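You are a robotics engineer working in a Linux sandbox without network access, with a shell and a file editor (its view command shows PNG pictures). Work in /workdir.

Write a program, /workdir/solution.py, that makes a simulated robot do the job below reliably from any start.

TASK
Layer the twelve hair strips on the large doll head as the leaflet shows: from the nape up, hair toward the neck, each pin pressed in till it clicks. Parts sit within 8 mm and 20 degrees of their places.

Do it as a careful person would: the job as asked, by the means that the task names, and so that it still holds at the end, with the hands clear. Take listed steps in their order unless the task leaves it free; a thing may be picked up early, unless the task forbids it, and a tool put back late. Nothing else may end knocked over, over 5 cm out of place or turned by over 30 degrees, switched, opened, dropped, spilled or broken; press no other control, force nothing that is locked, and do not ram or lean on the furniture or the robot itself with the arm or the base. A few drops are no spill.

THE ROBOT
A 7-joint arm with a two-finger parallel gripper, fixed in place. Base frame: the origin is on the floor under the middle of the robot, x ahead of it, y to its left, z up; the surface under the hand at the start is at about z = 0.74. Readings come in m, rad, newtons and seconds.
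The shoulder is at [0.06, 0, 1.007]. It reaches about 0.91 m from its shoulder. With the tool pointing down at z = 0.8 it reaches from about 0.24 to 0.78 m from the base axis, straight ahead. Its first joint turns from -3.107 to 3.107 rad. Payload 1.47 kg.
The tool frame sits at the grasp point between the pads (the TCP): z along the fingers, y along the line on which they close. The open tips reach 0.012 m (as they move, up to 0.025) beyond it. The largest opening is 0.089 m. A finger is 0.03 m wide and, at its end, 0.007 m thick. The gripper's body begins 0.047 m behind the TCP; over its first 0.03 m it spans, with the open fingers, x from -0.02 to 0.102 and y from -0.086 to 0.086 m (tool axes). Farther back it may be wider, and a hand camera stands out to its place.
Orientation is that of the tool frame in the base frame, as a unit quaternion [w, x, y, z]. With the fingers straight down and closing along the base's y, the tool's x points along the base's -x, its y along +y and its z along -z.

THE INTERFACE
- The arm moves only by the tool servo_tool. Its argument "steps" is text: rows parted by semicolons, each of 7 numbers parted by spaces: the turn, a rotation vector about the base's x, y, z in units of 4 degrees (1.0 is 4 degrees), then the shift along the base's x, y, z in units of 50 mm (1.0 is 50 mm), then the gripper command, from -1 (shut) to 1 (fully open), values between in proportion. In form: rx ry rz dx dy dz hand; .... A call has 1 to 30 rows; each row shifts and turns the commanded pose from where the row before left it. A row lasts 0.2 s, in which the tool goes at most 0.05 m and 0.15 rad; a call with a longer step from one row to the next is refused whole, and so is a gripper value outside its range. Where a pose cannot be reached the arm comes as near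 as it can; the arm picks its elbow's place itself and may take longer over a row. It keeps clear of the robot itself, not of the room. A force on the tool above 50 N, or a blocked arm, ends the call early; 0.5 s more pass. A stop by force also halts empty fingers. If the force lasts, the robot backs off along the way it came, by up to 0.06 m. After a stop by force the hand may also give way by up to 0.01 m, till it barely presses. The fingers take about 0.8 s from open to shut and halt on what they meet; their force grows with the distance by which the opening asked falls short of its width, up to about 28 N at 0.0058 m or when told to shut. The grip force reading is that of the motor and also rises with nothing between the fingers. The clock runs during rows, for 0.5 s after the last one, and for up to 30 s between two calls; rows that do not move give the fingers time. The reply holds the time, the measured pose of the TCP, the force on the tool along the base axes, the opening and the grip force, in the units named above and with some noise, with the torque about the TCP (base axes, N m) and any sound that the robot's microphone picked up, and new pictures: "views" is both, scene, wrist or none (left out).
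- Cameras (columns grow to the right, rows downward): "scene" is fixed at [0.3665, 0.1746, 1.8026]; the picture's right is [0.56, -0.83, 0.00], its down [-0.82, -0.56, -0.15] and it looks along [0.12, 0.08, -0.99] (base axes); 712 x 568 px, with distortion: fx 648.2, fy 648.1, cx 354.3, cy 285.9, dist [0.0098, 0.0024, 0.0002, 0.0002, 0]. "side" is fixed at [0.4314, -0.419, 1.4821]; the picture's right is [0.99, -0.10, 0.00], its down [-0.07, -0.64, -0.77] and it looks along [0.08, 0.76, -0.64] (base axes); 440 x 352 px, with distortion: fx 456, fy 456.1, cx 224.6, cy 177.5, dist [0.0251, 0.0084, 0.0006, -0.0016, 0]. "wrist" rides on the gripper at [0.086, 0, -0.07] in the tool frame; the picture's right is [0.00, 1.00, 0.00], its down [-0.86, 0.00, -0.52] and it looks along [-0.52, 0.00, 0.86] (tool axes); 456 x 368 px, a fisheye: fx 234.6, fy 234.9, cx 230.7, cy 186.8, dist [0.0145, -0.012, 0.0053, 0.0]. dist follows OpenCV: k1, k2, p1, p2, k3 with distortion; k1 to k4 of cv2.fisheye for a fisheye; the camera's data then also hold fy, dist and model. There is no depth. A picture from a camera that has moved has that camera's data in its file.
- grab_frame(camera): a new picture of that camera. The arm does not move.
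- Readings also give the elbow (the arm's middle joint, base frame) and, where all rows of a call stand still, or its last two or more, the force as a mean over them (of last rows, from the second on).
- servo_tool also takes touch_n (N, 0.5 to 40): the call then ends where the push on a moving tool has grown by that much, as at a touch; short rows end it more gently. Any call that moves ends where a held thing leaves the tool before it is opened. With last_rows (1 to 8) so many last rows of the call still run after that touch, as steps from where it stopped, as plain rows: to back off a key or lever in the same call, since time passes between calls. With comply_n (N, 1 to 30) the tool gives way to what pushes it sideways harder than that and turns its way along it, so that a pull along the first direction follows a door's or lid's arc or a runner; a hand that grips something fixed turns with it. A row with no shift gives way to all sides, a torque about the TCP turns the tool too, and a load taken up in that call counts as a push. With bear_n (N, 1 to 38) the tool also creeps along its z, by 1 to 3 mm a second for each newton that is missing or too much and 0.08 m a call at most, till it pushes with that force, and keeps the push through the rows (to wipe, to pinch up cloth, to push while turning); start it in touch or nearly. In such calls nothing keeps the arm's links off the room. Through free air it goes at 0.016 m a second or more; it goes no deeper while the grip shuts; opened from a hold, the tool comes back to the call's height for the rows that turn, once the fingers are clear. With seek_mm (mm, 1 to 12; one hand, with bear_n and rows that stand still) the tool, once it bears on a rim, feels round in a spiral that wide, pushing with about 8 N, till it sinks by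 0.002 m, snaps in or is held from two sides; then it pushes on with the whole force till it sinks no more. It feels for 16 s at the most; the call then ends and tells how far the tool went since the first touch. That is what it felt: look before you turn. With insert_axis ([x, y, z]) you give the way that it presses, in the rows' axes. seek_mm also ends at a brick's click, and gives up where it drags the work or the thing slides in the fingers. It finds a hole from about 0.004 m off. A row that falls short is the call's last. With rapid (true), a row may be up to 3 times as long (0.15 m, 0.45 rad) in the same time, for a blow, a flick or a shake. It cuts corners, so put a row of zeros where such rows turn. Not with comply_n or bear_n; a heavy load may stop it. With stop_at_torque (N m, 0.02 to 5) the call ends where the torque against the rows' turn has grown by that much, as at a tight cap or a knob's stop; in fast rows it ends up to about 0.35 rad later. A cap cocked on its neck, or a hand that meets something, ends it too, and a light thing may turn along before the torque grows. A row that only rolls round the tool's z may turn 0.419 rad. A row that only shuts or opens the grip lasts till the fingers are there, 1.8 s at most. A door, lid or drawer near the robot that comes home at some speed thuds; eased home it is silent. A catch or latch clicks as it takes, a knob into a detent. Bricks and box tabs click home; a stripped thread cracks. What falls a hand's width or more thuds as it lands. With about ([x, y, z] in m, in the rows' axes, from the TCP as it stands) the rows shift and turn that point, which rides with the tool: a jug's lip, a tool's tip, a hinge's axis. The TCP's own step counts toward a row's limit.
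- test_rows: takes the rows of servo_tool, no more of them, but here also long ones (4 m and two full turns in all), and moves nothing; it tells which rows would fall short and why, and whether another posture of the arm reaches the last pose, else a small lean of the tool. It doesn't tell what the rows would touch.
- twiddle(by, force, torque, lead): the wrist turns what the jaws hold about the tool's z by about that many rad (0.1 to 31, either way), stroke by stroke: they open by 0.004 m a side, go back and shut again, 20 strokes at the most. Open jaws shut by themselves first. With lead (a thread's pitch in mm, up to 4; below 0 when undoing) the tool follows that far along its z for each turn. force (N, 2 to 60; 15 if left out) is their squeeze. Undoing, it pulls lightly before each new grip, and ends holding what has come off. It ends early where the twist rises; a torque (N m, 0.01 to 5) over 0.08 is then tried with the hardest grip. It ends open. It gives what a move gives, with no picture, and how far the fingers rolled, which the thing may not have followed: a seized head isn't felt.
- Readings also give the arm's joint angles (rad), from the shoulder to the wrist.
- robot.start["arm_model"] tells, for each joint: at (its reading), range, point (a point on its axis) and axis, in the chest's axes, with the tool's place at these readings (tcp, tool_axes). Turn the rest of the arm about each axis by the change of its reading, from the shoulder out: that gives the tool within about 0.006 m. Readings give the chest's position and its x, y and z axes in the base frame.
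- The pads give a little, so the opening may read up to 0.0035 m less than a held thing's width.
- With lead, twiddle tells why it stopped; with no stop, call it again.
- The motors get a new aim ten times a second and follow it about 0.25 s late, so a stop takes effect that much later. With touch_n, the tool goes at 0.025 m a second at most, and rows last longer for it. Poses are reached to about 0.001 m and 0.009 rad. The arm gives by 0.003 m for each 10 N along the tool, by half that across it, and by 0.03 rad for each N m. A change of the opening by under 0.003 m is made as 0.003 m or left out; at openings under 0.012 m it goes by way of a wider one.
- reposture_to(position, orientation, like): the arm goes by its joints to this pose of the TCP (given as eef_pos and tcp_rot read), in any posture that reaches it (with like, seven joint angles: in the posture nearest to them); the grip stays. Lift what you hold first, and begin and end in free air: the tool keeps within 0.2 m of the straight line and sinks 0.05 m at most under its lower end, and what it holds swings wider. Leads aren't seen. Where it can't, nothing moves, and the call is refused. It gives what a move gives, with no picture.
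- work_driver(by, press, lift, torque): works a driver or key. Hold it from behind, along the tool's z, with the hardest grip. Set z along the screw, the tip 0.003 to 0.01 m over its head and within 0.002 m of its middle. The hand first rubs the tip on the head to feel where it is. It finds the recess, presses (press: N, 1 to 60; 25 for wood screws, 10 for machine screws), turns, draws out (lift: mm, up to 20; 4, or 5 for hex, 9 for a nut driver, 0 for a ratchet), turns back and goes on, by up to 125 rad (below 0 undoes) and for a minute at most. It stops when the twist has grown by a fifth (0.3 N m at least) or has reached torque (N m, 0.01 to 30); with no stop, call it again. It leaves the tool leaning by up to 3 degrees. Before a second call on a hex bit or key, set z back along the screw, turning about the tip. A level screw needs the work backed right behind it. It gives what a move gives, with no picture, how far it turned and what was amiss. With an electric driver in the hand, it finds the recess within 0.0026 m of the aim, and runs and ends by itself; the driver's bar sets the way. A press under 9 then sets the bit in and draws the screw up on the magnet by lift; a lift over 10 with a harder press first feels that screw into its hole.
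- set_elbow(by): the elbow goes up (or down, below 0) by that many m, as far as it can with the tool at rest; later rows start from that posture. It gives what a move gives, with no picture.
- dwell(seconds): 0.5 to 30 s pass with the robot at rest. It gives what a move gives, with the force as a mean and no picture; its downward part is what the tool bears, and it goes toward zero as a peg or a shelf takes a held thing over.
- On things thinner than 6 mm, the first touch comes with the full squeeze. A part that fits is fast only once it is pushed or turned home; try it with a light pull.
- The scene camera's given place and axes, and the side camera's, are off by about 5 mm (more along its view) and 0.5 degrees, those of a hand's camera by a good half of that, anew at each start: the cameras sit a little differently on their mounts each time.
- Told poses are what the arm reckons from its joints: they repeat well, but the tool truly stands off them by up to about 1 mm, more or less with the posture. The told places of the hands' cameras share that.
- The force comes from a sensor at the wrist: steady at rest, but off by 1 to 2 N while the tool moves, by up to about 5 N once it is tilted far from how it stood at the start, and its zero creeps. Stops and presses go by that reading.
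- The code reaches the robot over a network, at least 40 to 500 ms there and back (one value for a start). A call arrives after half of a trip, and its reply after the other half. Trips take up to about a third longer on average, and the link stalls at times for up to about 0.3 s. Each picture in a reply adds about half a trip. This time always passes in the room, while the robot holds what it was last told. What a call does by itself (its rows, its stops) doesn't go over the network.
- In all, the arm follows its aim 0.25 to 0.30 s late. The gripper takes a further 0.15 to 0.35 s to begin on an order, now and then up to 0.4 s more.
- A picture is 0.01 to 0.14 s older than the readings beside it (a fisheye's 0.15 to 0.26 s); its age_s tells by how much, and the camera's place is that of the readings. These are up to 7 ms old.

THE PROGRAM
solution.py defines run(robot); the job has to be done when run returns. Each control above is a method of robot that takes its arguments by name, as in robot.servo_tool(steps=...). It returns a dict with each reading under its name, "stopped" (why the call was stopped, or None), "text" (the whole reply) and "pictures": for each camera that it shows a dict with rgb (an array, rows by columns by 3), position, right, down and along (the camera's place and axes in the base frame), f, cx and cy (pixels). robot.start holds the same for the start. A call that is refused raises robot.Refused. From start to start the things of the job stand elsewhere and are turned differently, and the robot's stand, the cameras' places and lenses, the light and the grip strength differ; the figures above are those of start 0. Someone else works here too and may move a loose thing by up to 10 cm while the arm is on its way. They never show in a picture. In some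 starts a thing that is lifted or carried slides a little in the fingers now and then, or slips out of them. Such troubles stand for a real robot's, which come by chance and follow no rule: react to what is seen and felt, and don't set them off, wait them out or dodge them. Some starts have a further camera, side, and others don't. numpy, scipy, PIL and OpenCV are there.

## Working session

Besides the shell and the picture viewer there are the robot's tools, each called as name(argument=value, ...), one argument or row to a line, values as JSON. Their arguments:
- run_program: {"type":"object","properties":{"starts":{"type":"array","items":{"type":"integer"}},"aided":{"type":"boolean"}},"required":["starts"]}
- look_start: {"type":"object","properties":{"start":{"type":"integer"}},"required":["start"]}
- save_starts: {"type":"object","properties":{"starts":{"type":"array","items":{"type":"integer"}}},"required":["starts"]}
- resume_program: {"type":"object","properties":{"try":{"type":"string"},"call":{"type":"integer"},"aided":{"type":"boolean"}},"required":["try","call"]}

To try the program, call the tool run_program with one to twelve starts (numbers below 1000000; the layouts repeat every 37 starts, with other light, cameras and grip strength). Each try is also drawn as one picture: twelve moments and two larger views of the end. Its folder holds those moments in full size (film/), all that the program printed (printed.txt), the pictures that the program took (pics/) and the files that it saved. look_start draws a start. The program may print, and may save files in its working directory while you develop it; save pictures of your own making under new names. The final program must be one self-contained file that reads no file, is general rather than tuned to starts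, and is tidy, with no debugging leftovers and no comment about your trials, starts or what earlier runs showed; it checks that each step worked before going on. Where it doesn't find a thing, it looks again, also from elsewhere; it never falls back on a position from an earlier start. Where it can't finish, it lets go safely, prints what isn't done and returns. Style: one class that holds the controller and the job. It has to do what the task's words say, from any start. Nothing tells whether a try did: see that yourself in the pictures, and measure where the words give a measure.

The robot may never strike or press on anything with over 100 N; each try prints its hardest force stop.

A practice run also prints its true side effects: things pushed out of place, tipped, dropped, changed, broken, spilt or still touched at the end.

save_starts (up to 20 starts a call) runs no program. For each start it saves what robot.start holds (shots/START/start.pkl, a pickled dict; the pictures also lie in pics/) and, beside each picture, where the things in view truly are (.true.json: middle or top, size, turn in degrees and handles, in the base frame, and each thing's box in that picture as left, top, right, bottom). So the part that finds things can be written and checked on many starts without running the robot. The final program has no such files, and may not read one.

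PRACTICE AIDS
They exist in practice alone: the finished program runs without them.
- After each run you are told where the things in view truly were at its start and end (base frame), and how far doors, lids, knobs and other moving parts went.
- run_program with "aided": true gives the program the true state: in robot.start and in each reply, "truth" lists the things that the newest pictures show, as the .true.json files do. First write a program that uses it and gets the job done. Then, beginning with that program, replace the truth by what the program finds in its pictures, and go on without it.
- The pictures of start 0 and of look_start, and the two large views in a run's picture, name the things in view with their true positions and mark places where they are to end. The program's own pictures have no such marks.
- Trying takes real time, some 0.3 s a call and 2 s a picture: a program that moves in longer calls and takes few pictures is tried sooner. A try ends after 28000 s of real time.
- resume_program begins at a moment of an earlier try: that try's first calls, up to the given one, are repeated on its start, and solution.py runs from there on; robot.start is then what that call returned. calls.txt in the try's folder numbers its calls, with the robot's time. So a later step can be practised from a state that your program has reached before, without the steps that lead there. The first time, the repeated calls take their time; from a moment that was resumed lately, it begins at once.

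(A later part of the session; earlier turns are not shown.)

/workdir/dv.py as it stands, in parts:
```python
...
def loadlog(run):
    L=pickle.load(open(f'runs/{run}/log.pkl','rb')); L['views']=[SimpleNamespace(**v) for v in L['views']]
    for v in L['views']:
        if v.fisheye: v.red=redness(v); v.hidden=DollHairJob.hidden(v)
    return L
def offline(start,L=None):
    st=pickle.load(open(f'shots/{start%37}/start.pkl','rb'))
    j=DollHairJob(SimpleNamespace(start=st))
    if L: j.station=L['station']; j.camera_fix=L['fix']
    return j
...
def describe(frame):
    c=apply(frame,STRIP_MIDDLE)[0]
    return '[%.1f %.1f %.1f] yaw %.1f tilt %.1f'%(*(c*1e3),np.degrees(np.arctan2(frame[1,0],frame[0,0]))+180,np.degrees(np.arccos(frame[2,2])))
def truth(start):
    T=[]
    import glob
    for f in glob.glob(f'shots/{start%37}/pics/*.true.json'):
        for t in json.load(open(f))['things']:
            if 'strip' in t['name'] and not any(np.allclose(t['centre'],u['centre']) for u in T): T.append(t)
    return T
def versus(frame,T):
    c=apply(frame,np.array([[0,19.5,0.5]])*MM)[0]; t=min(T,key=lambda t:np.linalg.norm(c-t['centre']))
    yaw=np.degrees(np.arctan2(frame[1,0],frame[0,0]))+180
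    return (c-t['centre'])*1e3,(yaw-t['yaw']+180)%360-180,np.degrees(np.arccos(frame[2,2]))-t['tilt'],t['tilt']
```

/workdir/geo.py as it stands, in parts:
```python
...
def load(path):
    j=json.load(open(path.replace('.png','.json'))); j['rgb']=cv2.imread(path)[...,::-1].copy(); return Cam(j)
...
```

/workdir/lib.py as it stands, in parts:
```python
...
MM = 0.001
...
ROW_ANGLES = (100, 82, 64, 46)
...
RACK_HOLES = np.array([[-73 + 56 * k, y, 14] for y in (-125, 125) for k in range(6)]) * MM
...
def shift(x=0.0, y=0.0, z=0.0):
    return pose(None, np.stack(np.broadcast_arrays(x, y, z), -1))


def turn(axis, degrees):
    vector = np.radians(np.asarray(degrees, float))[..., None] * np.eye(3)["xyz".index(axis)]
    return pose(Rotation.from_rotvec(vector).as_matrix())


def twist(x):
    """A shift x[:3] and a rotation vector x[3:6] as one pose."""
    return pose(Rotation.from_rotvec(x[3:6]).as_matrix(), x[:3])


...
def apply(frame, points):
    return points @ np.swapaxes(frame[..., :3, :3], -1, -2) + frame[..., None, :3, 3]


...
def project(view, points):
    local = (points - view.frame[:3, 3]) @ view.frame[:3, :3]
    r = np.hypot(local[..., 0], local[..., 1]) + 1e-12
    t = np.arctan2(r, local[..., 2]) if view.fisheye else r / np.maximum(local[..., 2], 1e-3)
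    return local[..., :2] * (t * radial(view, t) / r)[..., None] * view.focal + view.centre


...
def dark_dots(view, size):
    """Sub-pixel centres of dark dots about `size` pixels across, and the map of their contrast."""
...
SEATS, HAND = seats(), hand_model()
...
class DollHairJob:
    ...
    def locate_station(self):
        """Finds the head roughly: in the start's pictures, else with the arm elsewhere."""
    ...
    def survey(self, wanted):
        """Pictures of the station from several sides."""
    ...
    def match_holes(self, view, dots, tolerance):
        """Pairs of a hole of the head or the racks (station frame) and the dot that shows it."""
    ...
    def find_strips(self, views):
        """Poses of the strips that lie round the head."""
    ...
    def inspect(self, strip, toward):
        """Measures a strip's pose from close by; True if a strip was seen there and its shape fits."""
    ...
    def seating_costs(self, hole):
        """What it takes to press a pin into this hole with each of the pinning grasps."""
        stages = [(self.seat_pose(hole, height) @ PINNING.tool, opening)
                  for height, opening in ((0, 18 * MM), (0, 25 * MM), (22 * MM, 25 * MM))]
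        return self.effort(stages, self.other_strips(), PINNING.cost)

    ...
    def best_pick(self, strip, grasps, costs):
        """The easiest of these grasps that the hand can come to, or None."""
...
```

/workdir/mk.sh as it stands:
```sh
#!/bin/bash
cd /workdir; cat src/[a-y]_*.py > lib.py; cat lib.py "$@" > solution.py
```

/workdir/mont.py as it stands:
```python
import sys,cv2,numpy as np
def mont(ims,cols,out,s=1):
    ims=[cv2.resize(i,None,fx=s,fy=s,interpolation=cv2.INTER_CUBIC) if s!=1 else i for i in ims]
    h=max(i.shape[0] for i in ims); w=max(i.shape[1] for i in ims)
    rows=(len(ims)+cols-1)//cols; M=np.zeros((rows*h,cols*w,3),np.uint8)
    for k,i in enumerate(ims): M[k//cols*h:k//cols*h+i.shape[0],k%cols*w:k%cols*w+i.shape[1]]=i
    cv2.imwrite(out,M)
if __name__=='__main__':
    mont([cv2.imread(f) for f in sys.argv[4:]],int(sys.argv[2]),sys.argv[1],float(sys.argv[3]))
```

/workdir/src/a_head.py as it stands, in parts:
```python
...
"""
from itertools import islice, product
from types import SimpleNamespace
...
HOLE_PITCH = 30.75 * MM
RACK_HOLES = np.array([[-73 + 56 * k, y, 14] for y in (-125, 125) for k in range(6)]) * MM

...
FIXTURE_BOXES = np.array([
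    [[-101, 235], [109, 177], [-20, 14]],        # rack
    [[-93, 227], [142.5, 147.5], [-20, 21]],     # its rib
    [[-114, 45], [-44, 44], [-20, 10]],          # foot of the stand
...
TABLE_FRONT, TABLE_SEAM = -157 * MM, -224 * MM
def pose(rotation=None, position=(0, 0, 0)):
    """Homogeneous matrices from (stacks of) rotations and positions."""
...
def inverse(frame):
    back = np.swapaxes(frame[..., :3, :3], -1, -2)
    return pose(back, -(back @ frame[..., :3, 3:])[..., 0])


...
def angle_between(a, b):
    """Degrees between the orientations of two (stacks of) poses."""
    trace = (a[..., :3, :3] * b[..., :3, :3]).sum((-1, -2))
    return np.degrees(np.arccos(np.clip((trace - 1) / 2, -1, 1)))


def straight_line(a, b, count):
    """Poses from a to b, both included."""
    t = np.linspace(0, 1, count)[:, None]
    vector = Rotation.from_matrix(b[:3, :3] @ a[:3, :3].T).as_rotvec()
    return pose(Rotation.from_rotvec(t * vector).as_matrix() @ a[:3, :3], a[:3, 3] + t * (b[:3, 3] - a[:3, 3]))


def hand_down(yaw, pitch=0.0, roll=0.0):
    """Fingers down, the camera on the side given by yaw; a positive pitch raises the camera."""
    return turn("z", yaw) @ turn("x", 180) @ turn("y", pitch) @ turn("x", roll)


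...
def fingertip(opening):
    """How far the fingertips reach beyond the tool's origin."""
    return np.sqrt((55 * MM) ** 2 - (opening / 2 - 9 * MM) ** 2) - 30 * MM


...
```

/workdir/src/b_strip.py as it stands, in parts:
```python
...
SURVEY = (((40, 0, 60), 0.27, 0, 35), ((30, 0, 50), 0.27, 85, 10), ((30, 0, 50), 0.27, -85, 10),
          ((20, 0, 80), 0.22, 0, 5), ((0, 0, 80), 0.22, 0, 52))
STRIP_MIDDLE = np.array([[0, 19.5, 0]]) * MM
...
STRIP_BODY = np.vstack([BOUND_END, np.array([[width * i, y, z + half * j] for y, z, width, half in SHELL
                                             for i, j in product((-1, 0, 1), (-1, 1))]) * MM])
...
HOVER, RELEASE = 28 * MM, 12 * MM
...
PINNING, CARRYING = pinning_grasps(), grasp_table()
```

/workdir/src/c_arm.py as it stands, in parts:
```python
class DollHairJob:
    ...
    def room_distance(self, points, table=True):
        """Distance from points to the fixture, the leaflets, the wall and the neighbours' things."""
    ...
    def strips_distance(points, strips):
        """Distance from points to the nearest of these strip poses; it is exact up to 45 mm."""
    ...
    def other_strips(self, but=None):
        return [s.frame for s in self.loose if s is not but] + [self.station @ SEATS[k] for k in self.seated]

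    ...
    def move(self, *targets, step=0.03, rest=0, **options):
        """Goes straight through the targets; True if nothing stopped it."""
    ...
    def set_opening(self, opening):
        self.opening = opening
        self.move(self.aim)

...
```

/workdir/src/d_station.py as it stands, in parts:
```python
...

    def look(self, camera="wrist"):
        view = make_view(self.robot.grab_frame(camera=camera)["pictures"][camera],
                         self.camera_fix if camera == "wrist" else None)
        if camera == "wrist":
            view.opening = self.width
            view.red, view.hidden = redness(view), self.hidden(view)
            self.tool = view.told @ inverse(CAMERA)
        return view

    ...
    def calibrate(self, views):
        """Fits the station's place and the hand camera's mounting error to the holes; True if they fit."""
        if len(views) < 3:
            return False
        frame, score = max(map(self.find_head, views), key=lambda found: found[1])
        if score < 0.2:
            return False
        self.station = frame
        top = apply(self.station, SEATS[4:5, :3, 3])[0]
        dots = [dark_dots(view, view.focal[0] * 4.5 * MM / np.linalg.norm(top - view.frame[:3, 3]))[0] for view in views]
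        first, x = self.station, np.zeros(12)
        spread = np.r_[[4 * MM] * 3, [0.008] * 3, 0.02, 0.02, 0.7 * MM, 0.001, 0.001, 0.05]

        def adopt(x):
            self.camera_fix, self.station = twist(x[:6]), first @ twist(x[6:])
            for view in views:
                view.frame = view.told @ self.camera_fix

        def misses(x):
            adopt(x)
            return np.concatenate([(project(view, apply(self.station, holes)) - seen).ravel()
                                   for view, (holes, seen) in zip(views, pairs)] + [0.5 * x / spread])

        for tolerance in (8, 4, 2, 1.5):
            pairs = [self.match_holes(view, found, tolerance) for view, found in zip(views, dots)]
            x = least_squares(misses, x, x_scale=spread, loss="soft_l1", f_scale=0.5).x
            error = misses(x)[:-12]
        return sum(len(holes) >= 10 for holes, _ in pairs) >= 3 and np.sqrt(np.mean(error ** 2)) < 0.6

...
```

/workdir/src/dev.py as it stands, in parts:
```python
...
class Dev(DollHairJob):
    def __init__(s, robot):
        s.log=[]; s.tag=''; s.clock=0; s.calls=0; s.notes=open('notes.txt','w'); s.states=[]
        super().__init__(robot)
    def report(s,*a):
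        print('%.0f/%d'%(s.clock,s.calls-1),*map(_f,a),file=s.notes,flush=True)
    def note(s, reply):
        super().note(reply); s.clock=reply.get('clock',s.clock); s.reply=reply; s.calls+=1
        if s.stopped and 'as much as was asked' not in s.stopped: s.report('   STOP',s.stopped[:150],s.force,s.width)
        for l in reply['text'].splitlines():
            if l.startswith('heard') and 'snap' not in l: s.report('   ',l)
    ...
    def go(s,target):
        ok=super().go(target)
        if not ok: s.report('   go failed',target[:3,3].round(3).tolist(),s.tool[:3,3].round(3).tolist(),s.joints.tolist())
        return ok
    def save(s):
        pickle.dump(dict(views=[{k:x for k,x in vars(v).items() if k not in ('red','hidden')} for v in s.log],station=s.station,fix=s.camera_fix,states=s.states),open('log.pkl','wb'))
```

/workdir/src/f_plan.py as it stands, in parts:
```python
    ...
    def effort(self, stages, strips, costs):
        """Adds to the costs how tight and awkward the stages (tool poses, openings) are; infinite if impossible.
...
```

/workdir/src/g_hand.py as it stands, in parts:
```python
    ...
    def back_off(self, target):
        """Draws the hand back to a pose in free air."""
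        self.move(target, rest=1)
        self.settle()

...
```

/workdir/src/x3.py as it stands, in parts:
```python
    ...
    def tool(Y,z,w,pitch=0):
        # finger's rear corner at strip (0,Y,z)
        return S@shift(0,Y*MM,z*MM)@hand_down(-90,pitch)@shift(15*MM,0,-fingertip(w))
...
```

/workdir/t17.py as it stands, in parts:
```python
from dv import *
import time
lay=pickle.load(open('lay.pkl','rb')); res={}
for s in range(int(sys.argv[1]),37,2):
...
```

```bash
cd /workdir && cat > t19.py <<'E'
from dv import *
import lib
runs=['010_start1','010_start27','008_start8','008_start27']; D=[]
for run in runs:
    st=int(run.split('start')[1]); L=loadlog(run); j=offline(st,L); V=[v for v in L['views'] if v.fisheye]
    if run.startswith('010'): V=[v for v in V if v.tag=='survey' or (v.held is None)]
    top=apply(j.station,SEATS[4:5,:3,3])[0]; obs=[]
    H=np.vstack([SEATS[:,:3,3],RACK_HOLES])
    for v in V:
        v.frame=v.told@j.camera_fix
        d=dark_dots(v,np.clip(v.focal[0]*4.5*MM/np.linalg.norm(top-v.frame[:3,3]),3,8))[0]
        h,s=j.match_holes(v,d,2.0)
        idx=np.array([np.linalg.norm(H-x,axis=1).argmin() for x in h],int)
        if v.tag!='survey' and run.startswith('010'): s=s[idx>=12]; idx=idx[idx>=12]
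        if len(idx): obs.append((v,idx,s))
    yaw=np.degrees(np.arctan2(j.station[1,0],j.station[0,0]))
    D.append((shift(*j.station[:2,3],0.74)@turn('z',yaw),obs)); print(run,len(obs),sum((i<12).sum() for _,i,_ in obs),sum((i>=12).sum() for _,i,_ in obs))
def model(m):
    ax=np.radians(18+m[0]); C=np.array([np.cos(ax),0,np.sin(ax)]); back=np.array([-C[2],0,C[0]]); R=(65+m[1])*MM; out=[]
    for r,side in product(range(4),(-1,0,1)):
        pol=np.radians(ROW_ANGLES[r]+m[2]*(r-1.5)); a=side*(30.75+m[3])*MM/(R*np.sin(pol))
        out.append(np.array([0,0,86+m[4]])*MM+R*(np.cos(pol)*C+np.sin(pol)*(np.cos(a)*back+[0,np.sin(a),0])))
    return np.vstack([out,np.array([[-73+m[5]+(56+m[6])*k,y*(125+m[7]),14+m[8]] for y in (-1,1) for k in range(6)])*MM])
def res(x,free):
    m=np.zeros(9); m[free]=x[36:]; H=model(m); out=[]
    for n,(S,obs) in enumerate(D):
        p=x[9*n:9*n+9]; fix=twist(np.r_[p[:3]*MM,p[3:6]*0.001]); G=S@shift(p[6]*MM,p[7]*MM)@turn('z',p[8])
        for v,idx,s in obs:
            v.frame=v.told@fix; out.append((project(v,apply(G,H[idx]))-s).ravel())
    return np.concatenate(out)
for free in ([],[5],[4,5,8],[0,4,5,8],[0,2,3,4,5,6,7,8],list(range(9))):
    r=least_squares(res,np.zeros(36+len(free)),args=(free,),loss='soft_l1',f_scale=0.4)
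    print(free,r.x[36:].round(2),'cost %.1f'%r.cost,'rms %.3f'%np.sqrt(np.mean(r.fun**2)),r.x[:36].reshape(4,9)[:,:3].round(1).tolist())
print(r.x[:36].reshape(4,9).round(2)); print([ (S@shift(*(p[6:8]*MM)))[:2,3] for (S,_),p in zip(D,r.x[:36].reshape(4,9))])
E
OMP_NUM_THREADS=1 python t19.py; sed -n '236,256p' runs/010_start27/calls.txt
```

```text
010_start1 20 39 79
010_start27 37 40 97
008_start8 20 43 69
008_start27 24 40 79
[] [] cost 133.0 rms 0.764 [[1.9, -0.7, -4.4], [-2.0, -0.1, -4.7], [1.1, -0.4, 1.2], [-1.7, 0.3, -4.7]]
[5] [-2.04] cost 37.5 rms 0.333 [[2.0, -2.2, -4.1], [-2.0, -0.6, -4.6], [1.2, -1.5, 1.5], [-1.6, -0.6, -4.6]]
[4, 5, 8] [ 0.23 -2.02  0.12] cost 36.9 rms 0.328 [[2.0, -2.1, -4.2], [-2.0, -0.4, -4.7], [1.2, -1.4, 1.4], [-1.6, -0.5, -4.7]]
[0, 4, 5, 8] [ 0.15  0.23 -2.17  0.12] cost 36.9 rms 0.328 [[2.0, -2.1, -4.2], [-2.0, -0.4, -4.7], [1.2, -1.4, 1.4], [-1.6, -0.5, -4.8]]
[0, 2, 3, 4, 5, 6, 7, 8] [-0.02  0.07  0.11  0.18 -1.9  -0.04  0.1   0.12] cost 34.7 rms 0.316 [[2.0, -2.1, -4.3], [-2.0, -0.5, -4.8], [1.2, -1.4, 1.5], [-1.6, -0.5, -4.7]]
[0, 1, 2, 3, 4, 5, 6, 7, 8] [-0.03 -0.12  0.04  0.12  0.31 -1.89 -0.04  0.1   0.12] cost 34.7 rms 0.316 [[2.0, -2.1, -4.3], [-2.0, -0.5, -4.8], [1.2, -1.4, 1.5], [-1.6, -0.5, -4.7]]
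[[ 2.01 -2.09 -4.26  3.63  6.89  6.72  1.72  0.03 -0.01]
 [-1.97 -0.47 -4.78 -2.71  2.58 -4.55  1.3  -0.11  0.07]
 [ 1.22 -1.39  1.47  0.21 -4.83 -0.98  1.82 -0.01  0.06]
 [-1.6  -0.51 -4.66 -2.69  0.81 -2.78  1.45 -0.09  0.38]]
[array([0.4322, 0.359 ]), array([0.3017, 0.4607]), array([ 0.217 , -0.3615]), array([0.3018, 0.4607])]
236 388.2 s grab_frame
237 389.9 s servo_tool
238 391.1 s servo_tool
239 395.9 s reposture_to
240 397.2 s servo_tool
241 398.4 s servo_tool
242 399.5 s servo_tool
243 401.9 s servo_tool
244 403.0 s servo_tool
245 404.1 s servo_tool
246 406.3 s servo_tool
247 407.9 s reposture_to
248 409.2 s reposture_to
249 410.3 s servo_tool
250 410.5 s grab_frame
251 411.7 s servo_tool
252 416.3 s reposture_to
253 417.4 s servo_tool
254 417.6 s grab_frame
255 419.2 s servo_tool
256 420.4 s servo_tool
```

```bash
cd /workdir && python - <<'E'
p='src/a_head.py'; s=open(p).read()
s=s.replace("[[-73 + 56 * k, y, 14]","[[-75 + 56 * k, y, 14]").replace("[[-101, 235], [109","[[-103, 233], [109").replace("[[-93, 227], [142.5","[[-95, 225], [142.5")
s=s.replace("from itertools import islice","import time\nfrom itertools import islice")
open(p,'w').write(s)
p='src/d_station.py'; s=open(p).read()
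s=s.replace('''        first, x = self.station, np.zeros(12)
        spread = np.r_[[4 * MM] * 3, [0.008] * 3, 0.02, 0.02, 0.7 * MM, 0.001, 0.001, 0.05]
''','''        first, x = self.station, np.zeros(10)
        spread = np.r_[[4 * MM] * 3, [0.008] * 3, 0.02, 0.02, 0.4 * MM, 3]
''').replace("first @ twist(x[6:])","first @ shift(*x[6:9]) @ turn(\"z\", x[9])").replace("misses(x)[:-12]","misses(x)[:-len(x)]")
s=s.replace('''    def look(self, camera="wrist"):
''','''    def look(self, camera="wrist"):
        """A picture, taken after the arm has stood still for longer than a picture's age."""
        time.sleep(0.3)
''')
open(p,'w').write(s)
E
./mk.sh; cat > t20.py <<'E'
from dv import *
for run in sys.argv[1:]:
    st=int(run.split('start')[1]); L=loadlog(run); j=offline(st,L); V=[v for v in L['views'] if v.tag=='survey']; T=truth(st)
    print(j.calibrate(V),j.station[:3,3],Rotation.from_matrix(j.station[:3,:3]).as_euler('ZYX',degrees=True),j.camera_fix[:3,3]*1e3,Rotation.from_matrix(j.camera_fix[:3,:3]).as_rotvec(degrees=True))
    F=j.find_strips(V); j.seated=list(range(9)); print(j.seating_costs(9).round(1))
    for f in F:
        d,dy,dt,tl=versus(f,T); s=SimpleNamespace(frame=f); j.loose=[s]; p=j.best_pick(s,CARRYING,CARRYING.cost)
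        print(describe(f),d.round(1),'dyaw %.1f dtilt %.1f tilt %d'%(dy,dt,tl),p and (p.grasp.name,p.cost))
E
OMP_NUM_THREADS=1 python t20.py 010_start1
```

```text
True [0.4322 0.3589 0.7399] [45.0393  0.      0.    ] [ 2.0989 -2.1003 -3.804 ] [0.2034 0.3746 0.3475]
[inf inf inf inf inf inf 0.4 1.2 0.5 1.2 1.2 1.9 2.1 2.7 3.3 3.8 4.7 5.2]
[266.3 352.1 743.6] yaw 67.2 tilt 18.0 [-0.6 -0.   0.1] dyaw 0.2 dtilt -0.0 tilt 18 (np.str_('end'), np.float64(0.2615426615074773))
[448.5 501.9 747.2] yaw 279.2 tilt 45.9 [-0.4  0.6 -0.4] dyaw 1.2 dtilt -1.1 tilt 47 (np.str_('length'), np.float64(6.90270565050701))
[537.5 362.1 743.6] yaw 162.4 tilt 18.1 [-0.5 -0.7  0.1] dyaw 0.4 dtilt 0.1 tilt 18 (np.str_('hair'), np.float64(4.6822196633711854))
[517.4 165.9 744.5] yaw 107.6 tilt 17.5 [-0.5  0.   0.9] dyaw 0.6 dtilt -0.5 tilt 18 None
[244.9 474.5 743.8] yaw 129.7 tilt 17.6 [ 0.1 -0.4  0.3] dyaw -0.3 dtilt -0.4 tilt 18 (np.str_('end'), np.float64(0.08798651975110833))
[547.6 515.4 743.9] yaw 61.9 tilt 17.5 [-1.3 -0.7  0.3] dyaw 0.9 dtilt -0.5 tilt 18 (np.str_('end'), np.float64(0.14381602563864776))
[436.0 248.5 743.6] yaw 74.4 tilt 17.9 [-0.9  0.4  0.1] dyaw -0.6 dtilt -0.1 tilt 18 (np.str_('end'), np.float64(1.4068629045789358))
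[592.3 424.7 743.6] yaw 174.4 tilt 18.0 [-0.7 -1.2  0.1] dyaw -0.6 dtilt -0.0 tilt 18 (np.str_('end'), np.float64(1.207013875283789))
[329.4 535.7 744.0] yaw 173.1 tilt 17.3 [ 0.5 -1.2  0.4] dyaw -0.9 dtilt -0.7 tilt 18 None
[415.9 181.8 743.9] yaw 34.7 tilt 17.4 [-0.   0.7  0.4] dyaw -0.3 dtilt -0.6 tilt 18 (np.str_('end'), np.float64(0.08811707587998582))
[482.9 569.4 750.5] yaw 200.7 tilt 2.4 [-0.1 -1.6 -0. ] dyaw -1.3 dtilt 0.4 tilt 2 (np.str_('end'), np.float64(0.8778096818852921))
[649.9 320.9 749.2] yaw 157.2 tilt 63.7 [ 0.3 -0.3 -0.6] dyaw 1.2 dtilt 3.7 tilt 60 None
```

```bash
cd /workdir && python - <<'E'
p='src/f_plan.py'; s=open(p).read()
s+='''
    def openness(self, frames, strips):
        """How freely the hand could come at strips in these poses, 0 at best."""
        spots = apply(frames, np.array([[0, -12, 0], [-14, -3, 0], [14, -3, 0], [-16, 30, 0], [16, 30, 0], [0, 44, 0]]) * MM)
        spots[..., 2] = self.station[2, 3] + 12 * MM
        room = np.minimum(self.room_distance(spots, table=False), self.strips_distance(spots, strips))
        flat = apply(inverse(self.station), spots)
        under = np.maximum(0.125 - np.hypot(np.maximum(np.abs(flat[..., 0] + 0.015) - 0.015, 0), flat[..., 1]), 0)
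        far = np.maximum(np.linalg.norm((spots - self.model_points[0])[..., :2], axis=-1) - 0.66, 0)
        return (np.maximum(22 * MM - room, 0) + 0.5 * under + 0.4 * far).mean(-1) / (5 * MM)

    def best_drag(self, strip, attitudes=DRAGGING):
        """How to slide a strip to a freer place under a fingertip: the tool poses where it starts and ends, or None."""
        others, body = self.other_strips(strip), apply(strip.frame, STRIP_BODY)
        bearing, length = np.meshgrid(np.radians(np.arange(0, 360, 15)), np.arange(1, 15) * 5 * MM, indexing="ij")
        shifts = shift(length * np.cos(bearing), length * np.sin(bearing))
        points = apply(shifts, body)
        room = np.minimum(self.room_distance(points, table=False), self.strips_distance(points, others)).min(-1)
        here = min(self.room_distance(body, table=False).min(), self.strips_distance(body, others).min())
        inside = apply(inverse(self.station), points)[..., 0].min(-1) > min(TABLE_FRONT + 10 * MM, apply(inverse(self.station), body)[:, 0].min())
        free = np.cumprod((room > min(here - MM, 2 * MM)) & inside, axis=1) > 0
        gains = np.where(free, self.openness(shifts @ strip.frame, others) + 6 * length, np.inf).ravel()
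        gains -= self.openness(strip.frame, others)
        shifts = shifts.reshape(-1, 4, 4)
        spot = apply(strip.frame, np.array([[0, 17, 9]]) * MM)[0]
        spot[2] = body[np.linalg.norm((body - spot)[:, :2], axis=1) < 9 * MM, 2].max()
        tips = np.array([[x, y, 0] for x in (-15, -8, 0, 8, 15) for y in (-7, 0, 7)]) * MM + [0, 0, fingertip(0)]
        heights = apply(attitudes, tips)[..., 2]
        which, tip = np.nonzero(heights < heights.min(1, keepdims=True) + 0.5 * MM)
        starts = pose(None, spot) @ attitudes[which] @ pose(None, -tips[tip])
        costs = 6 * (1 + starts[:, 2, 2]) + np.linalg.norm(tips[tip, :2], axis=1) / 0.03
        sunk = shift(z=-3 * MM)
        costs = self.effort([(sunk @ starts, 0), (shift(z=HOVER / 2) @ starts, 0), (shift(z=10 * MM) @ starts @ shift(z=-HOVER), 0)], others, costs)
        best = None
        for k in np.argsort(gains)[:40:3]:
            if not np.isfinite(gains[k]) or (best and best.cost < gains[k]):
                break
            stages = [(sunk @ part @ starts, 0) for part in straight_line(np.eye(4), shifts[k], 4)[:0:-1]]
            totals = self.effort(stages, others, costs) / 2 + gains[k]
            if totals.min() < (best.cost if best else np.inf):
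                start = starts[totals.argmin()]
                best = SimpleNamespace(strip=strip, start=start, end=shifts[k] @ start, cost=totals.min(), gain=gains[k])
        return best
'''
open(p,'w').write(s)
p='src/b_strip.py'; s=open(p).read()
s+='''DRAGGING = np.array([hand_down(yaw, pitch, roll) for yaw in range(0, 360, 15) for pitch, roll in (
    (0, 0), (0, -12), (0, 12), (0, -24), (0, 24), (0, -36), (0, 36), (-12, 0), (12, 0), (-24, 0), (24, 0), (36, 0), (48, 0))])
'''
open(p,'w').write(s)
p='src/g_hand.py'; s=open(p).read()
s+='''
    def drag(self, plan):
        """Slides a strip along the table under the shut fingertips."""
        self.set_opening(0)
        above = shift(z=10 * MM) @ plan.start
        if not (self.go(above @ shift(z=-HOVER)) and self.move(above, step=6 * MM, rest=2)):
            return
        plan.strip.measured, free = False, self.force
        way = plan.end[:3, 3] - plan.start[:3, 3]
        self.move(shift(z=-5 * MM) @ plan.start, step=1.5 * MM, touch_n=3)
        self.move(shift(z=-1.5 * MM) @ self.aim, rest=2)
        self.report("pressed", (self.tool - plan.start)[2, 3], self.force - free)
        start = self.tool
        self.move(pose(None, way) @ self.aim, step=3 * MM, rest=2, touch_n=12)
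        self.report("dragged", (self.tool - start)[:3, 3], self.force - free)
        plan.strip.frame = pose(None, (self.tool - start)[:3, 3] * [1, 1, 0]) @ plan.strip.frame
        self.move(shift(z=12 * MM) @ self.aim, step=4 * MM)
        self.back_off(self.aim @ shift(z=-HOVER))
'''
open(p,'w').write(s)
p='src/dev.py'; s=open(p).read()
s=s.replace("s.states=[]\n","s.states=[]; s.full=open('full.txt','w')\n")
s=s.replace("        for l in reply['text']","        print(s.calls-1,s.clock,s.tool[:3,3],s.force,s.width,(s.stopped or '')[:60],file=s.full,flush=True)\n        for l in reply['text']")
open(p,'w').write(s)
E
cat > src/x5.py <<'E'

def run(robot):
    j=Dev(robot); rng=np.random.default_rng(1)
    try:
        j.locate_station(); j.tag='survey'
        views=j.survey(SURVEY); j.report('calib',j.calibrate(views),j.station[:3,3].round(4).tolist())
        j.loose=[SimpleNamespace(frame=f,measured=False) for f in j.find_strips(views)]; j.report(len(j.loose)); j.tag=''
        order=sorted(j.loose,key=lambda s:-j.openness(s.frame,j.other_strips(s)))
        for st in order[:6]:
            p=j.best_drag(st)
            if not p: j.report('no drag',st.frame); continue
            if not j.inspect(st,p.start): continue
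            p=j.best_drag(st)
            if not p: j.report('no drag',st.frame); continue
            j.report('DRAG',(apply(inverse(j.station)@st.frame,STRIP_MIDDLE)[0]*1e3).round().tolist(),'tilt %.0f'%np.degrees(np.arccos(st.frame[2,2])),'lean %.0f %.0f'%(np.degrees(np.arcsin(p.start[2,0])),np.degrees(np.arcsin(p.start[2,1]))),'way',(p.end-p.start)[:3,3],'in strip',(p.end-p.start)[:3,3]@st.frame[:3,:3],float(p.gain))
            before=st.frame; j.drag(p); 
            if not j.inspect(st,p.end): st.frame=before; j.inspect(st,p.end)
            j.report('MOVED',(apply(st.frame,STRIP_MIDDLE)-apply(before,STRIP_MIDDLE))[0],'turned %.0f tilt %.0f'%(angle_between(before,st.frame),np.degrees(np.arccos(st.frame[2,2]))))
    finally: j.save()
E
./mk.sh src/dev.py src/x5.py; cat > t21.py <<'E'
from dv import *
import time
lay=pickle.load(open('lay.pkl','rb'))
for s in map(int,sys.argv[1:]):
    j=offline(s); j.station=lay[s]['station']; j.loose=[SimpleNamespace(frame=f) for f in lay[s]['strips']]
    for st in sorted(j.loose,key=lambda s:-j.openness(s.frame,j.other_strips(s)))[:5]:
        t=time.time(); p=j.best_drag(st); F=inverse(j.station)@st.frame
        print(s,(apply(F,STRIP_MIDDLE)[0]*1e3).round(),'open %.1f'%j.openness(st.frame,j.other_strips(st)),p and ('lean %.0f %.0f'%(np.degrees(np.arcsin(p.start[2,0])),np.degrees(np.arcsin(p.start[2,1]))),((p.end-p.start)[:3,3]@j.station[:3,:3]*1e3).round(),'%.1f %.1f'%(p.gain,p.cost)),'%.1fs'%(time.time()-t))
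E
OMP_NUM_THREADS=1 python t21.py 1 10 18 28
```

```text
1 [183. 114.  11.] open 6.7 ('lean 0 0', array([-46., -46.,   0.]), '-4.8 -4.8') 3.5s
1 [-78. -81.   4.] open 4.6 ('lean 0 12', array([-50.,  -0.,   0.]), '-2.6 -2.4') 2.1s
1 [ 125. -180.   10.] open 4.3 ('lean 0 0', array([-52., -30.,   0.]), '-3.9 -3.9') 4.2s
1 [191.  29.   4.] open 4.0 ('lean 0 0', array([-53., -14.,   0.]), '-3.3 -3.3') 3.2s
1 [ 75. -72.   4.] open 2.3 ('lean 0 0', array([24.,  6.,  0.]), '-1.1 -0.9') 2.9s
10 [ 206. -144.   16.] open 10.9 ('lean 0 -12', array([-49.,  49.,   0.]), '-7.4 -6.8') 3.3s
10 [-31.  93.   4.] open 4.9 ('lean 0 -24', array([-65.,   0.,   0.]), '-1.2 -0.8') 1.9s
10 [-79. -80.   4.] open 4.4 ('lean 0 0', array([-50.,  -0.,   0.]), '-3.3 -3.3') 2.2s
10 [-119.   37.    8.] open 4.2 ('lean 0 0', array([ 0., 30.,  0.]), '-2.5 -2.4') 1.9s
10 [ 87. -31.   4.] open 3.7 ('lean 0 0', array([ 52., -30.,   0.]), '-3.3 -3.0') 3.2s
18 [134. 211.   4.] open 14.4 ('lean 0 -36', array([-70.,   0.,   0.]), '-4.1 -3.4') 2.6s
18 [179.  41.   4.] open 10.2 ('lean 0 -24', array([-35., -61.,   0.]), '-3.8 -3.5') 2.7s
18 [180. -86.   8.] open 8.7 ('lean 0 -12', array([-53.,  14.,   0.]), '-4.4 -4.2') 3.1s
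18 [96. 19.  4.] open 5.8 ('lean 0 0', array([ 20., -35.,   0.]), '-0.5 -0.3') 3.0s
18 [12. 93.  8.] open 5.1 ('lean 0 0', array([-5.,  0.,  0.]), '-0.0 0.3') 4.4s
28 [204. -83.   4.] open 5.3 ('lean 0 0', array([-35.,  61.,   0.]), '-4.2 -4.2') 3.1s
28 [ -2. -93.   4.] open 4.9 ('lean -24 0', array([70., -0.,  0.]), '-1.4 -0.7') 2.4s
28 [-76. 145.  16.] open 4.8 ('lean 0 0', array([-56., -32.,   0.]), '-4.1 -3.6') 5.2s
28 [-55.  86.  11.] open 4.6 None 0.8s
28 [-93. -83.   4.] open 3.9 ('lean 0 0', array([-40.,   0.,   0.]), '-3.2 -3.2') 3.5s
```

run_program(
  starts=[1,10,18,28],
)

```text
start 1: the program ran to its end; ended at 318 s after 165 calls; force stops 0; side effects: none; picture: runs/011_start1/film.png
truly, at the start (base frame, m): pinned hair strip middle [0.483, 0.571, 0.751], turned -158.0 degrees; pinned hair strip middle [0.549, 0.516, 0.744], turned 61.0 degrees; pinned hair strip middle [0.449, 0.501, 0.748], turned -82.0 degrees; pinned hair strip middle [0.245, 0.475, 0.744], turned 130.0 degrees; pinned hair strip middle [0.329, 0.537, 0.744], turned 174.0 degrees; pinned hair strip middle [0.267, 0.352, 0.744], turned 67.0 degrees; pinned hair strip middle [0.65, 0.321, 0.75], turned 156.0 degrees; pinned hair strip middle [0.437, 0.248, 0.744], turned 75.0 degrees; pinned hair strip middle [0.416, 0.181, 0.744], turned 35.0 degrees; pinned hair strip middle [0.518, 0.166, 0.744], turned 107.0 degrees; pinned hair strip middle [0.593, 0.426, 0.744], turned 175.0 degrees; pinned hair strip middle [0.538, 0.363, 0.744], turned 162.0 degrees; doll eye box middle [0.187, 0.499, 0.748], turned 39.0 degrees; teal mailer right front ear middle [0.046, 0.631, 0.741], turned to -0.0 degrees (shut 90.0, open 0.0); lace card middle [0.264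, 0.578, 0.748], turned 48.0 degrees; teal mailer right inner wall middle [0.179, 0.634, 0.741], turned to 0.0 degrees (shut 90.0, open 0.0)
truly, at the end (base frame, m): pinned hair strip middle [0.486, 0.533, 0.748], turned -146.0 degrees; pinned hair strip middle [0.549, 0.516, 0.744], turned 60.0 degrees; pinned hair strip middle [0.449, 0.501, 0.748], turned -82.0 degrees; pinned hair strip middle [0.245, 0.475, 0.744], turned 130.0 degrees; pinned hair strip middle [0.329, 0.537, 0.744], turned 174.0 degrees; pinned hair strip middle [0.267, 0.352, 0.744], turned 67.0 degrees; pinned hair strip middle [0.651, 0.319, 0.748], turned 146.0 degrees; pinned hair strip middle [0.42, 0.24, 0.748], turned 78.0 degrees; pinned hair strip middle [0.416, 0.181, 0.744], turned 35.0 degrees; pinned hair strip middle [0.518, 0.166, 0.744], turned 107.0 degrees; pinned hair strip middle [0.593, 0.426, 0.744], turned 175.0 degrees; pinned hair strip middle [0.538, 0.363, 0.744], turned 162.0 degrees; cracked eye middle [0.665, 0.113, 0.757], turned -45.0 degrees; leaflet middle [0.67, 0.597, 0.873], turned -45.0 degrees; blue eye middle [0.786, 0.083, 0.804], turned -45.0 degrees; face plate middle [0.792, 0.064, 0.818], turned -45.0 degrees
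truly, parts that move: teal mailer right front ear turns from 90 (shut) to 0 (open) degrees: -0 at the start, -0 to -0 on the way, -0 at the end; teal mailer right inner wall turns from 90 (shut) to 0 (open) degrees: 0 at the start, 0 to 0 on the way, 0 at the end

start 10: the program ran to its end; ended at 396 s after 222 calls; force stops 0; side effects: none; picture: runs/011_start10/film.png
truly, at the start (base frame, m): pinned hair strip middle [0.607, 0.378, 0.744], turned -136.0 degrees; pinned hair strip middle [0.442, 0.46, 0.744], turned 43.0 degrees; pinned hair strip middle [0.55, 0.341, 0.744], turned -81.0 degrees; pinned hair strip middle [0.392, 0.159, 0.748], turned -170.0 degrees; pinned hair strip middle [0.415, 0.261, 0.744], turned -44.0 degrees; pinned hair strip middle [0.317, 0.218, 0.744], turned 90.0 degrees; pinned hair strip middle [0.67, 0.325, 0.744], turned 75.0 degrees; pinned hair strip middle [0.503, 0.105, 0.744], turned -158.0 degrees; pinned hair strip middle [0.72, 0.132, 0.744], turned -131.0 degrees; pinned hair strip middle [0.597, 0.053, 0.748], turned 149.0 degrees; pinned hair strip middle [0.586, 0.257, 0.744], turned 84.0 degrees; pinned hair strip middle [0.75, 0.261, 0.756], turned 45.0 degrees; doll eye box middle [0.258, 0.357, 0.748], turned 39.0 degrees; teal mailer right front ear middle [0.117, 0.489, 0.741], turned to -0.0 degrees (shut 90.0, open 0.0); lace card middle [0.334, 0.436, 0.748], turned 48.0 degrees; teal mailer right inner wall middle [0.25, 0.493, 0.741], turned to 0.0 degrees (shut 90.0, open 0.0)
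truly, at the end (base frame, m): pinned hair strip middle [0.607, 0.378, 0.744], turned -136.0 degrees; pinned hair strip middle [0.442, 0.46, 0.744], turned 43.0 degrees; pinned hair strip middle [0.55, 0.341, 0.744], turned -81.0 degrees; pinned hair strip middle [0.387, 0.164, 0.748], turned -170.0 degrees; pinned hair strip middle [0.414, 0.261, 0.744], turned -44.0 degrees; pinned hair strip middle [0.317, 0.218, 0.744], turned 90.0 degrees; pinned hair strip middle [0.67, 0.325, 0.744], turned 75.0 degrees; pinned hair strip middle [0.502, 0.104, 0.744], turned -152.0 degrees; pinned hair strip middle [0.72, 0.132, 0.744], turned -131.0 degrees; pinned hair strip middle [0.617, 0.031, 0.751], turned -37.0 degrees; pinned hair strip middle [0.586, 0.257, 0.744], turned 84.0 degrees; pinned hair strip middle [0.75, 0.261, 0.757], turned 44.0 degrees; cracked eye middle [0.735, -0.028, 0.757], turned -45.0 degrees; blue eye middle [0.856, -0.059, 0.804], turned -45.0 degrees; face plate middle [0.863, -0.078, 0.818], turned -45.0 degrees; blue eye middle [0.882, -0.084, 0.804], turned -45.0 degrees
truly, parts that move: teal mailer right front ear turns from 90 (shut) to 0 (open) degrees: -0 at the start, -0 to -0 on the way, -0 at the end; teal mailer right inner wall turns from 90 (shut) to 0 (open) degrees: 0 at the start, 0 to 0 on the way, 0 at the end; teal mailer right wall top turns from 90 (shut) to 0 (open) degrees: 0 at the start, 0 to 0 on the way, 0 at the end

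start 18: the program ran to its end; ended at 530 s after 247 calls; force stops 0; side effects: none; picture: runs/011_start18/film.png
truly, at the start (base frame, m): pinned hair strip middle [0.745, 0.459, 0.744], turned 31.0 degrees; pinned hair strip middle [0.572, 0.457, 0.744], turned 51.0 degrees; pinned hair strip middle [0.483, 0.292, 0.75], turned 59.0 degrees; pinned hair strip middle [0.691, 0.189, 0.744], turned 41.0 degrees; pinned hair strip middle [0.623, 0.341, 0.748], turned -129.0 degrees; pinned hair strip middle [0.494, 0.382, 0.748], turned 158.0 degrees; pinned hair strip middle [0.463, 0.095, 0.744], turned 3.0 degrees; pinned hair strip middle [0.488, 0.192, 0.748], turned 118.0 degrees; pinned hair strip middle [0.79, 0.289, 0.744], turned -142.0 degrees; pinned hair strip middle [0.762, 0.025, 0.74], turned -93.0 degrees; pinned hair strip middle [0.707, 0.267, 0.744], turned -42.0 degrees; pinned hair strip middle [0.791, 0.162, 0.748], turned -12.0 degrees; cracked eye middle [0.6, -0.09, 0.757], turned -90.0 degrees; face plate middle [0.655, -0.215, 0.818], turned -90.0 degrees; blue eye middle [0.664, -0.197, 0.804], turned -90.0 degrees; blue eye middle [0.664, -0.233, 0.804], turned -90.0 degrees
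truly, at the end (base frame, m): pinned hair strip middle [0.738, 0.458, 0.748], turned 35.0 degrees; pinned hair strip middle [0.572, 0.457, 0.744], turned 51.0 degrees; pinned hair strip middle [0.483, 0.292, 0.75], turned 59.0 degrees; pinned hair strip middle [0.691, 0.189, 0.744], turned 41.0 degrees; pinned hair strip middle [0.621, 0.341, 0.748], turned -131.0 degrees; pinned hair strip middle [0.494, 0.382, 0.748], turned 158.0 degrees; pinned hair strip middle [0.463, 0.095, 0.744], turned 3.0 degrees; pinned hair strip middle [0.488, 0.192, 0.748], turned 118.0 degrees; pinned hair strip middle [0.787, 0.284, 0.748], turned -150.0 degrees; pinned hair strip middle [0.761, 0.025, 0.74], turned -93.0 degrees; pinned hair strip middle [0.707, 0.267, 0.744], turned -42.0 degrees; pinned hair strip middle [0.791, 0.162, 0.748], turned -13.0 degrees; cracked eye middle [0.6, -0.09, 0.757], turned -90.0 degrees; blue eye middle [0.664, -0.197, 0.804], turned -90.0 degrees; leaflet middle [0.946, 0.248, 0.873], turned -90.0 degrees; face plate middle [0.655, -0.215, 0.818], turned -90.0 degrees
truly, parts that move: teal mailer right inner wall turns from 90 (shut) to 0 (open) degrees: 0 at the start, 0 to 0 on the way, 0 at the end

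start 28: the program ran to its end; ended at 386 s after 198 calls; force stops 0; side effects: none; picture: runs/011_start28/film.png
truly, at the start (base frame, m): pinned hair strip middle [0.493, 0.416, 0.748], turned -59.0 degrees; pinned hair strip middle [0.45, 0.359, 0.744], turned -15.0 degrees; pinned hair strip middle [0.426, 0.516, 0.744], turned 133.0 degrees; pinned hair strip middle [0.536, 0.33, 0.744], turned 49.0 degrees; pinned hair strip middle [0.569, 0.435, 0.744], turned -110.0 degrees; pinned hair strip middle [0.313, 0.302, 0.756], turned -135.0 degrees; pinned hair strip middle [0.24, 0.285, 0.744], turned 26.0 degrees; pinned hair strip middle [0.369, 0.275, 0.751], turned 116.0 degrees; pinned hair strip middle [0.462, 0.128, 0.744], turned 52.0 degrees; pinned hair strip middle [0.603, 0.298, 0.744], turned 174.0 degrees; pinned hair strip middle [0.533, 0.186, 0.744], turned 143.0 degrees; pinned hair strip middle [0.672, 0.339, 0.744], turned -136.0 degrees; doll eye box middle [0.223, 0.392, 0.748], turned 39.0 degrees; teal mailer right front ear middle [0.081, 0.524, 0.741], turned to -0.0 degrees (shut 90.0, open 0.0); teal mailer right inner wall middle [0.214, 0.528, 0.741], turned to 0.0 degrees (shut 90.0, open 0.0); teal mailer right wall top middle [0.187, 0.556, 0.741], turned to 0.0 degrees (shut 90.0, open 0.0)
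truly, at the end (base frame, m): pinned hair strip middle [0.493, 0.416, 0.748], turned -59.0 degrees; pinned hair strip middle [0.451, 0.359, 0.744], turned -5.0 degrees; pinned hair strip middle [0.426, 0.516, 0.744], turned 133.0 degrees; pinned hair strip middle [0.536, 0.33, 0.744], turned 49.0 degrees; pinned hair strip middle [0.569, 0.435, 0.744], turned -110.0 degrees; pinned hair strip middle [0.313, 0.302, 0.756], turned -135.0 degrees; pinned hair strip middle [0.24, 0.285, 0.744], turned 26.0 degrees; pinned hair strip middle [0.369, 0.275, 0.751], turned 116.0 degrees; pinned hair strip middle [0.464, 0.13, 0.744], turned 48.0 degrees; pinned hair strip middle [0.603, 0.298, 0.744], turned 174.0 degrees; pinned hair strip middle [0.532, 0.185, 0.744], turned 143.0 degrees; pinned hair strip middle [0.672, 0.339, 0.744], turned -136.0 degrees; lace card middle [0.299, 0.472, 0.748], turned 48.0 degrees; doll hairbrush middle [0.39, 0.559, 0.748], turned 43.0 degrees; doll eye box middle [0.223, 0.392, 0.748], turned 39.0 degrees; leaflet middle [0.705, 0.491, 0.873], turned -45.0 degrees
truly, parts that move: teal mailer right front ear turns from 90 (shut) to 0 (open) degrees: -0 at the start, -0 to -0 on the way, -0 at the end; teal mailer right inner wall turns from 90 (shut) to 0 (open) degrees: 0 at the start, 0 to 0 on the way, 0 at the end; teal mailer right wall top turns from 90 (shut) to 0 (open) degrees: 0 at the start, 0 to 0 on the way, 0 at the end
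```

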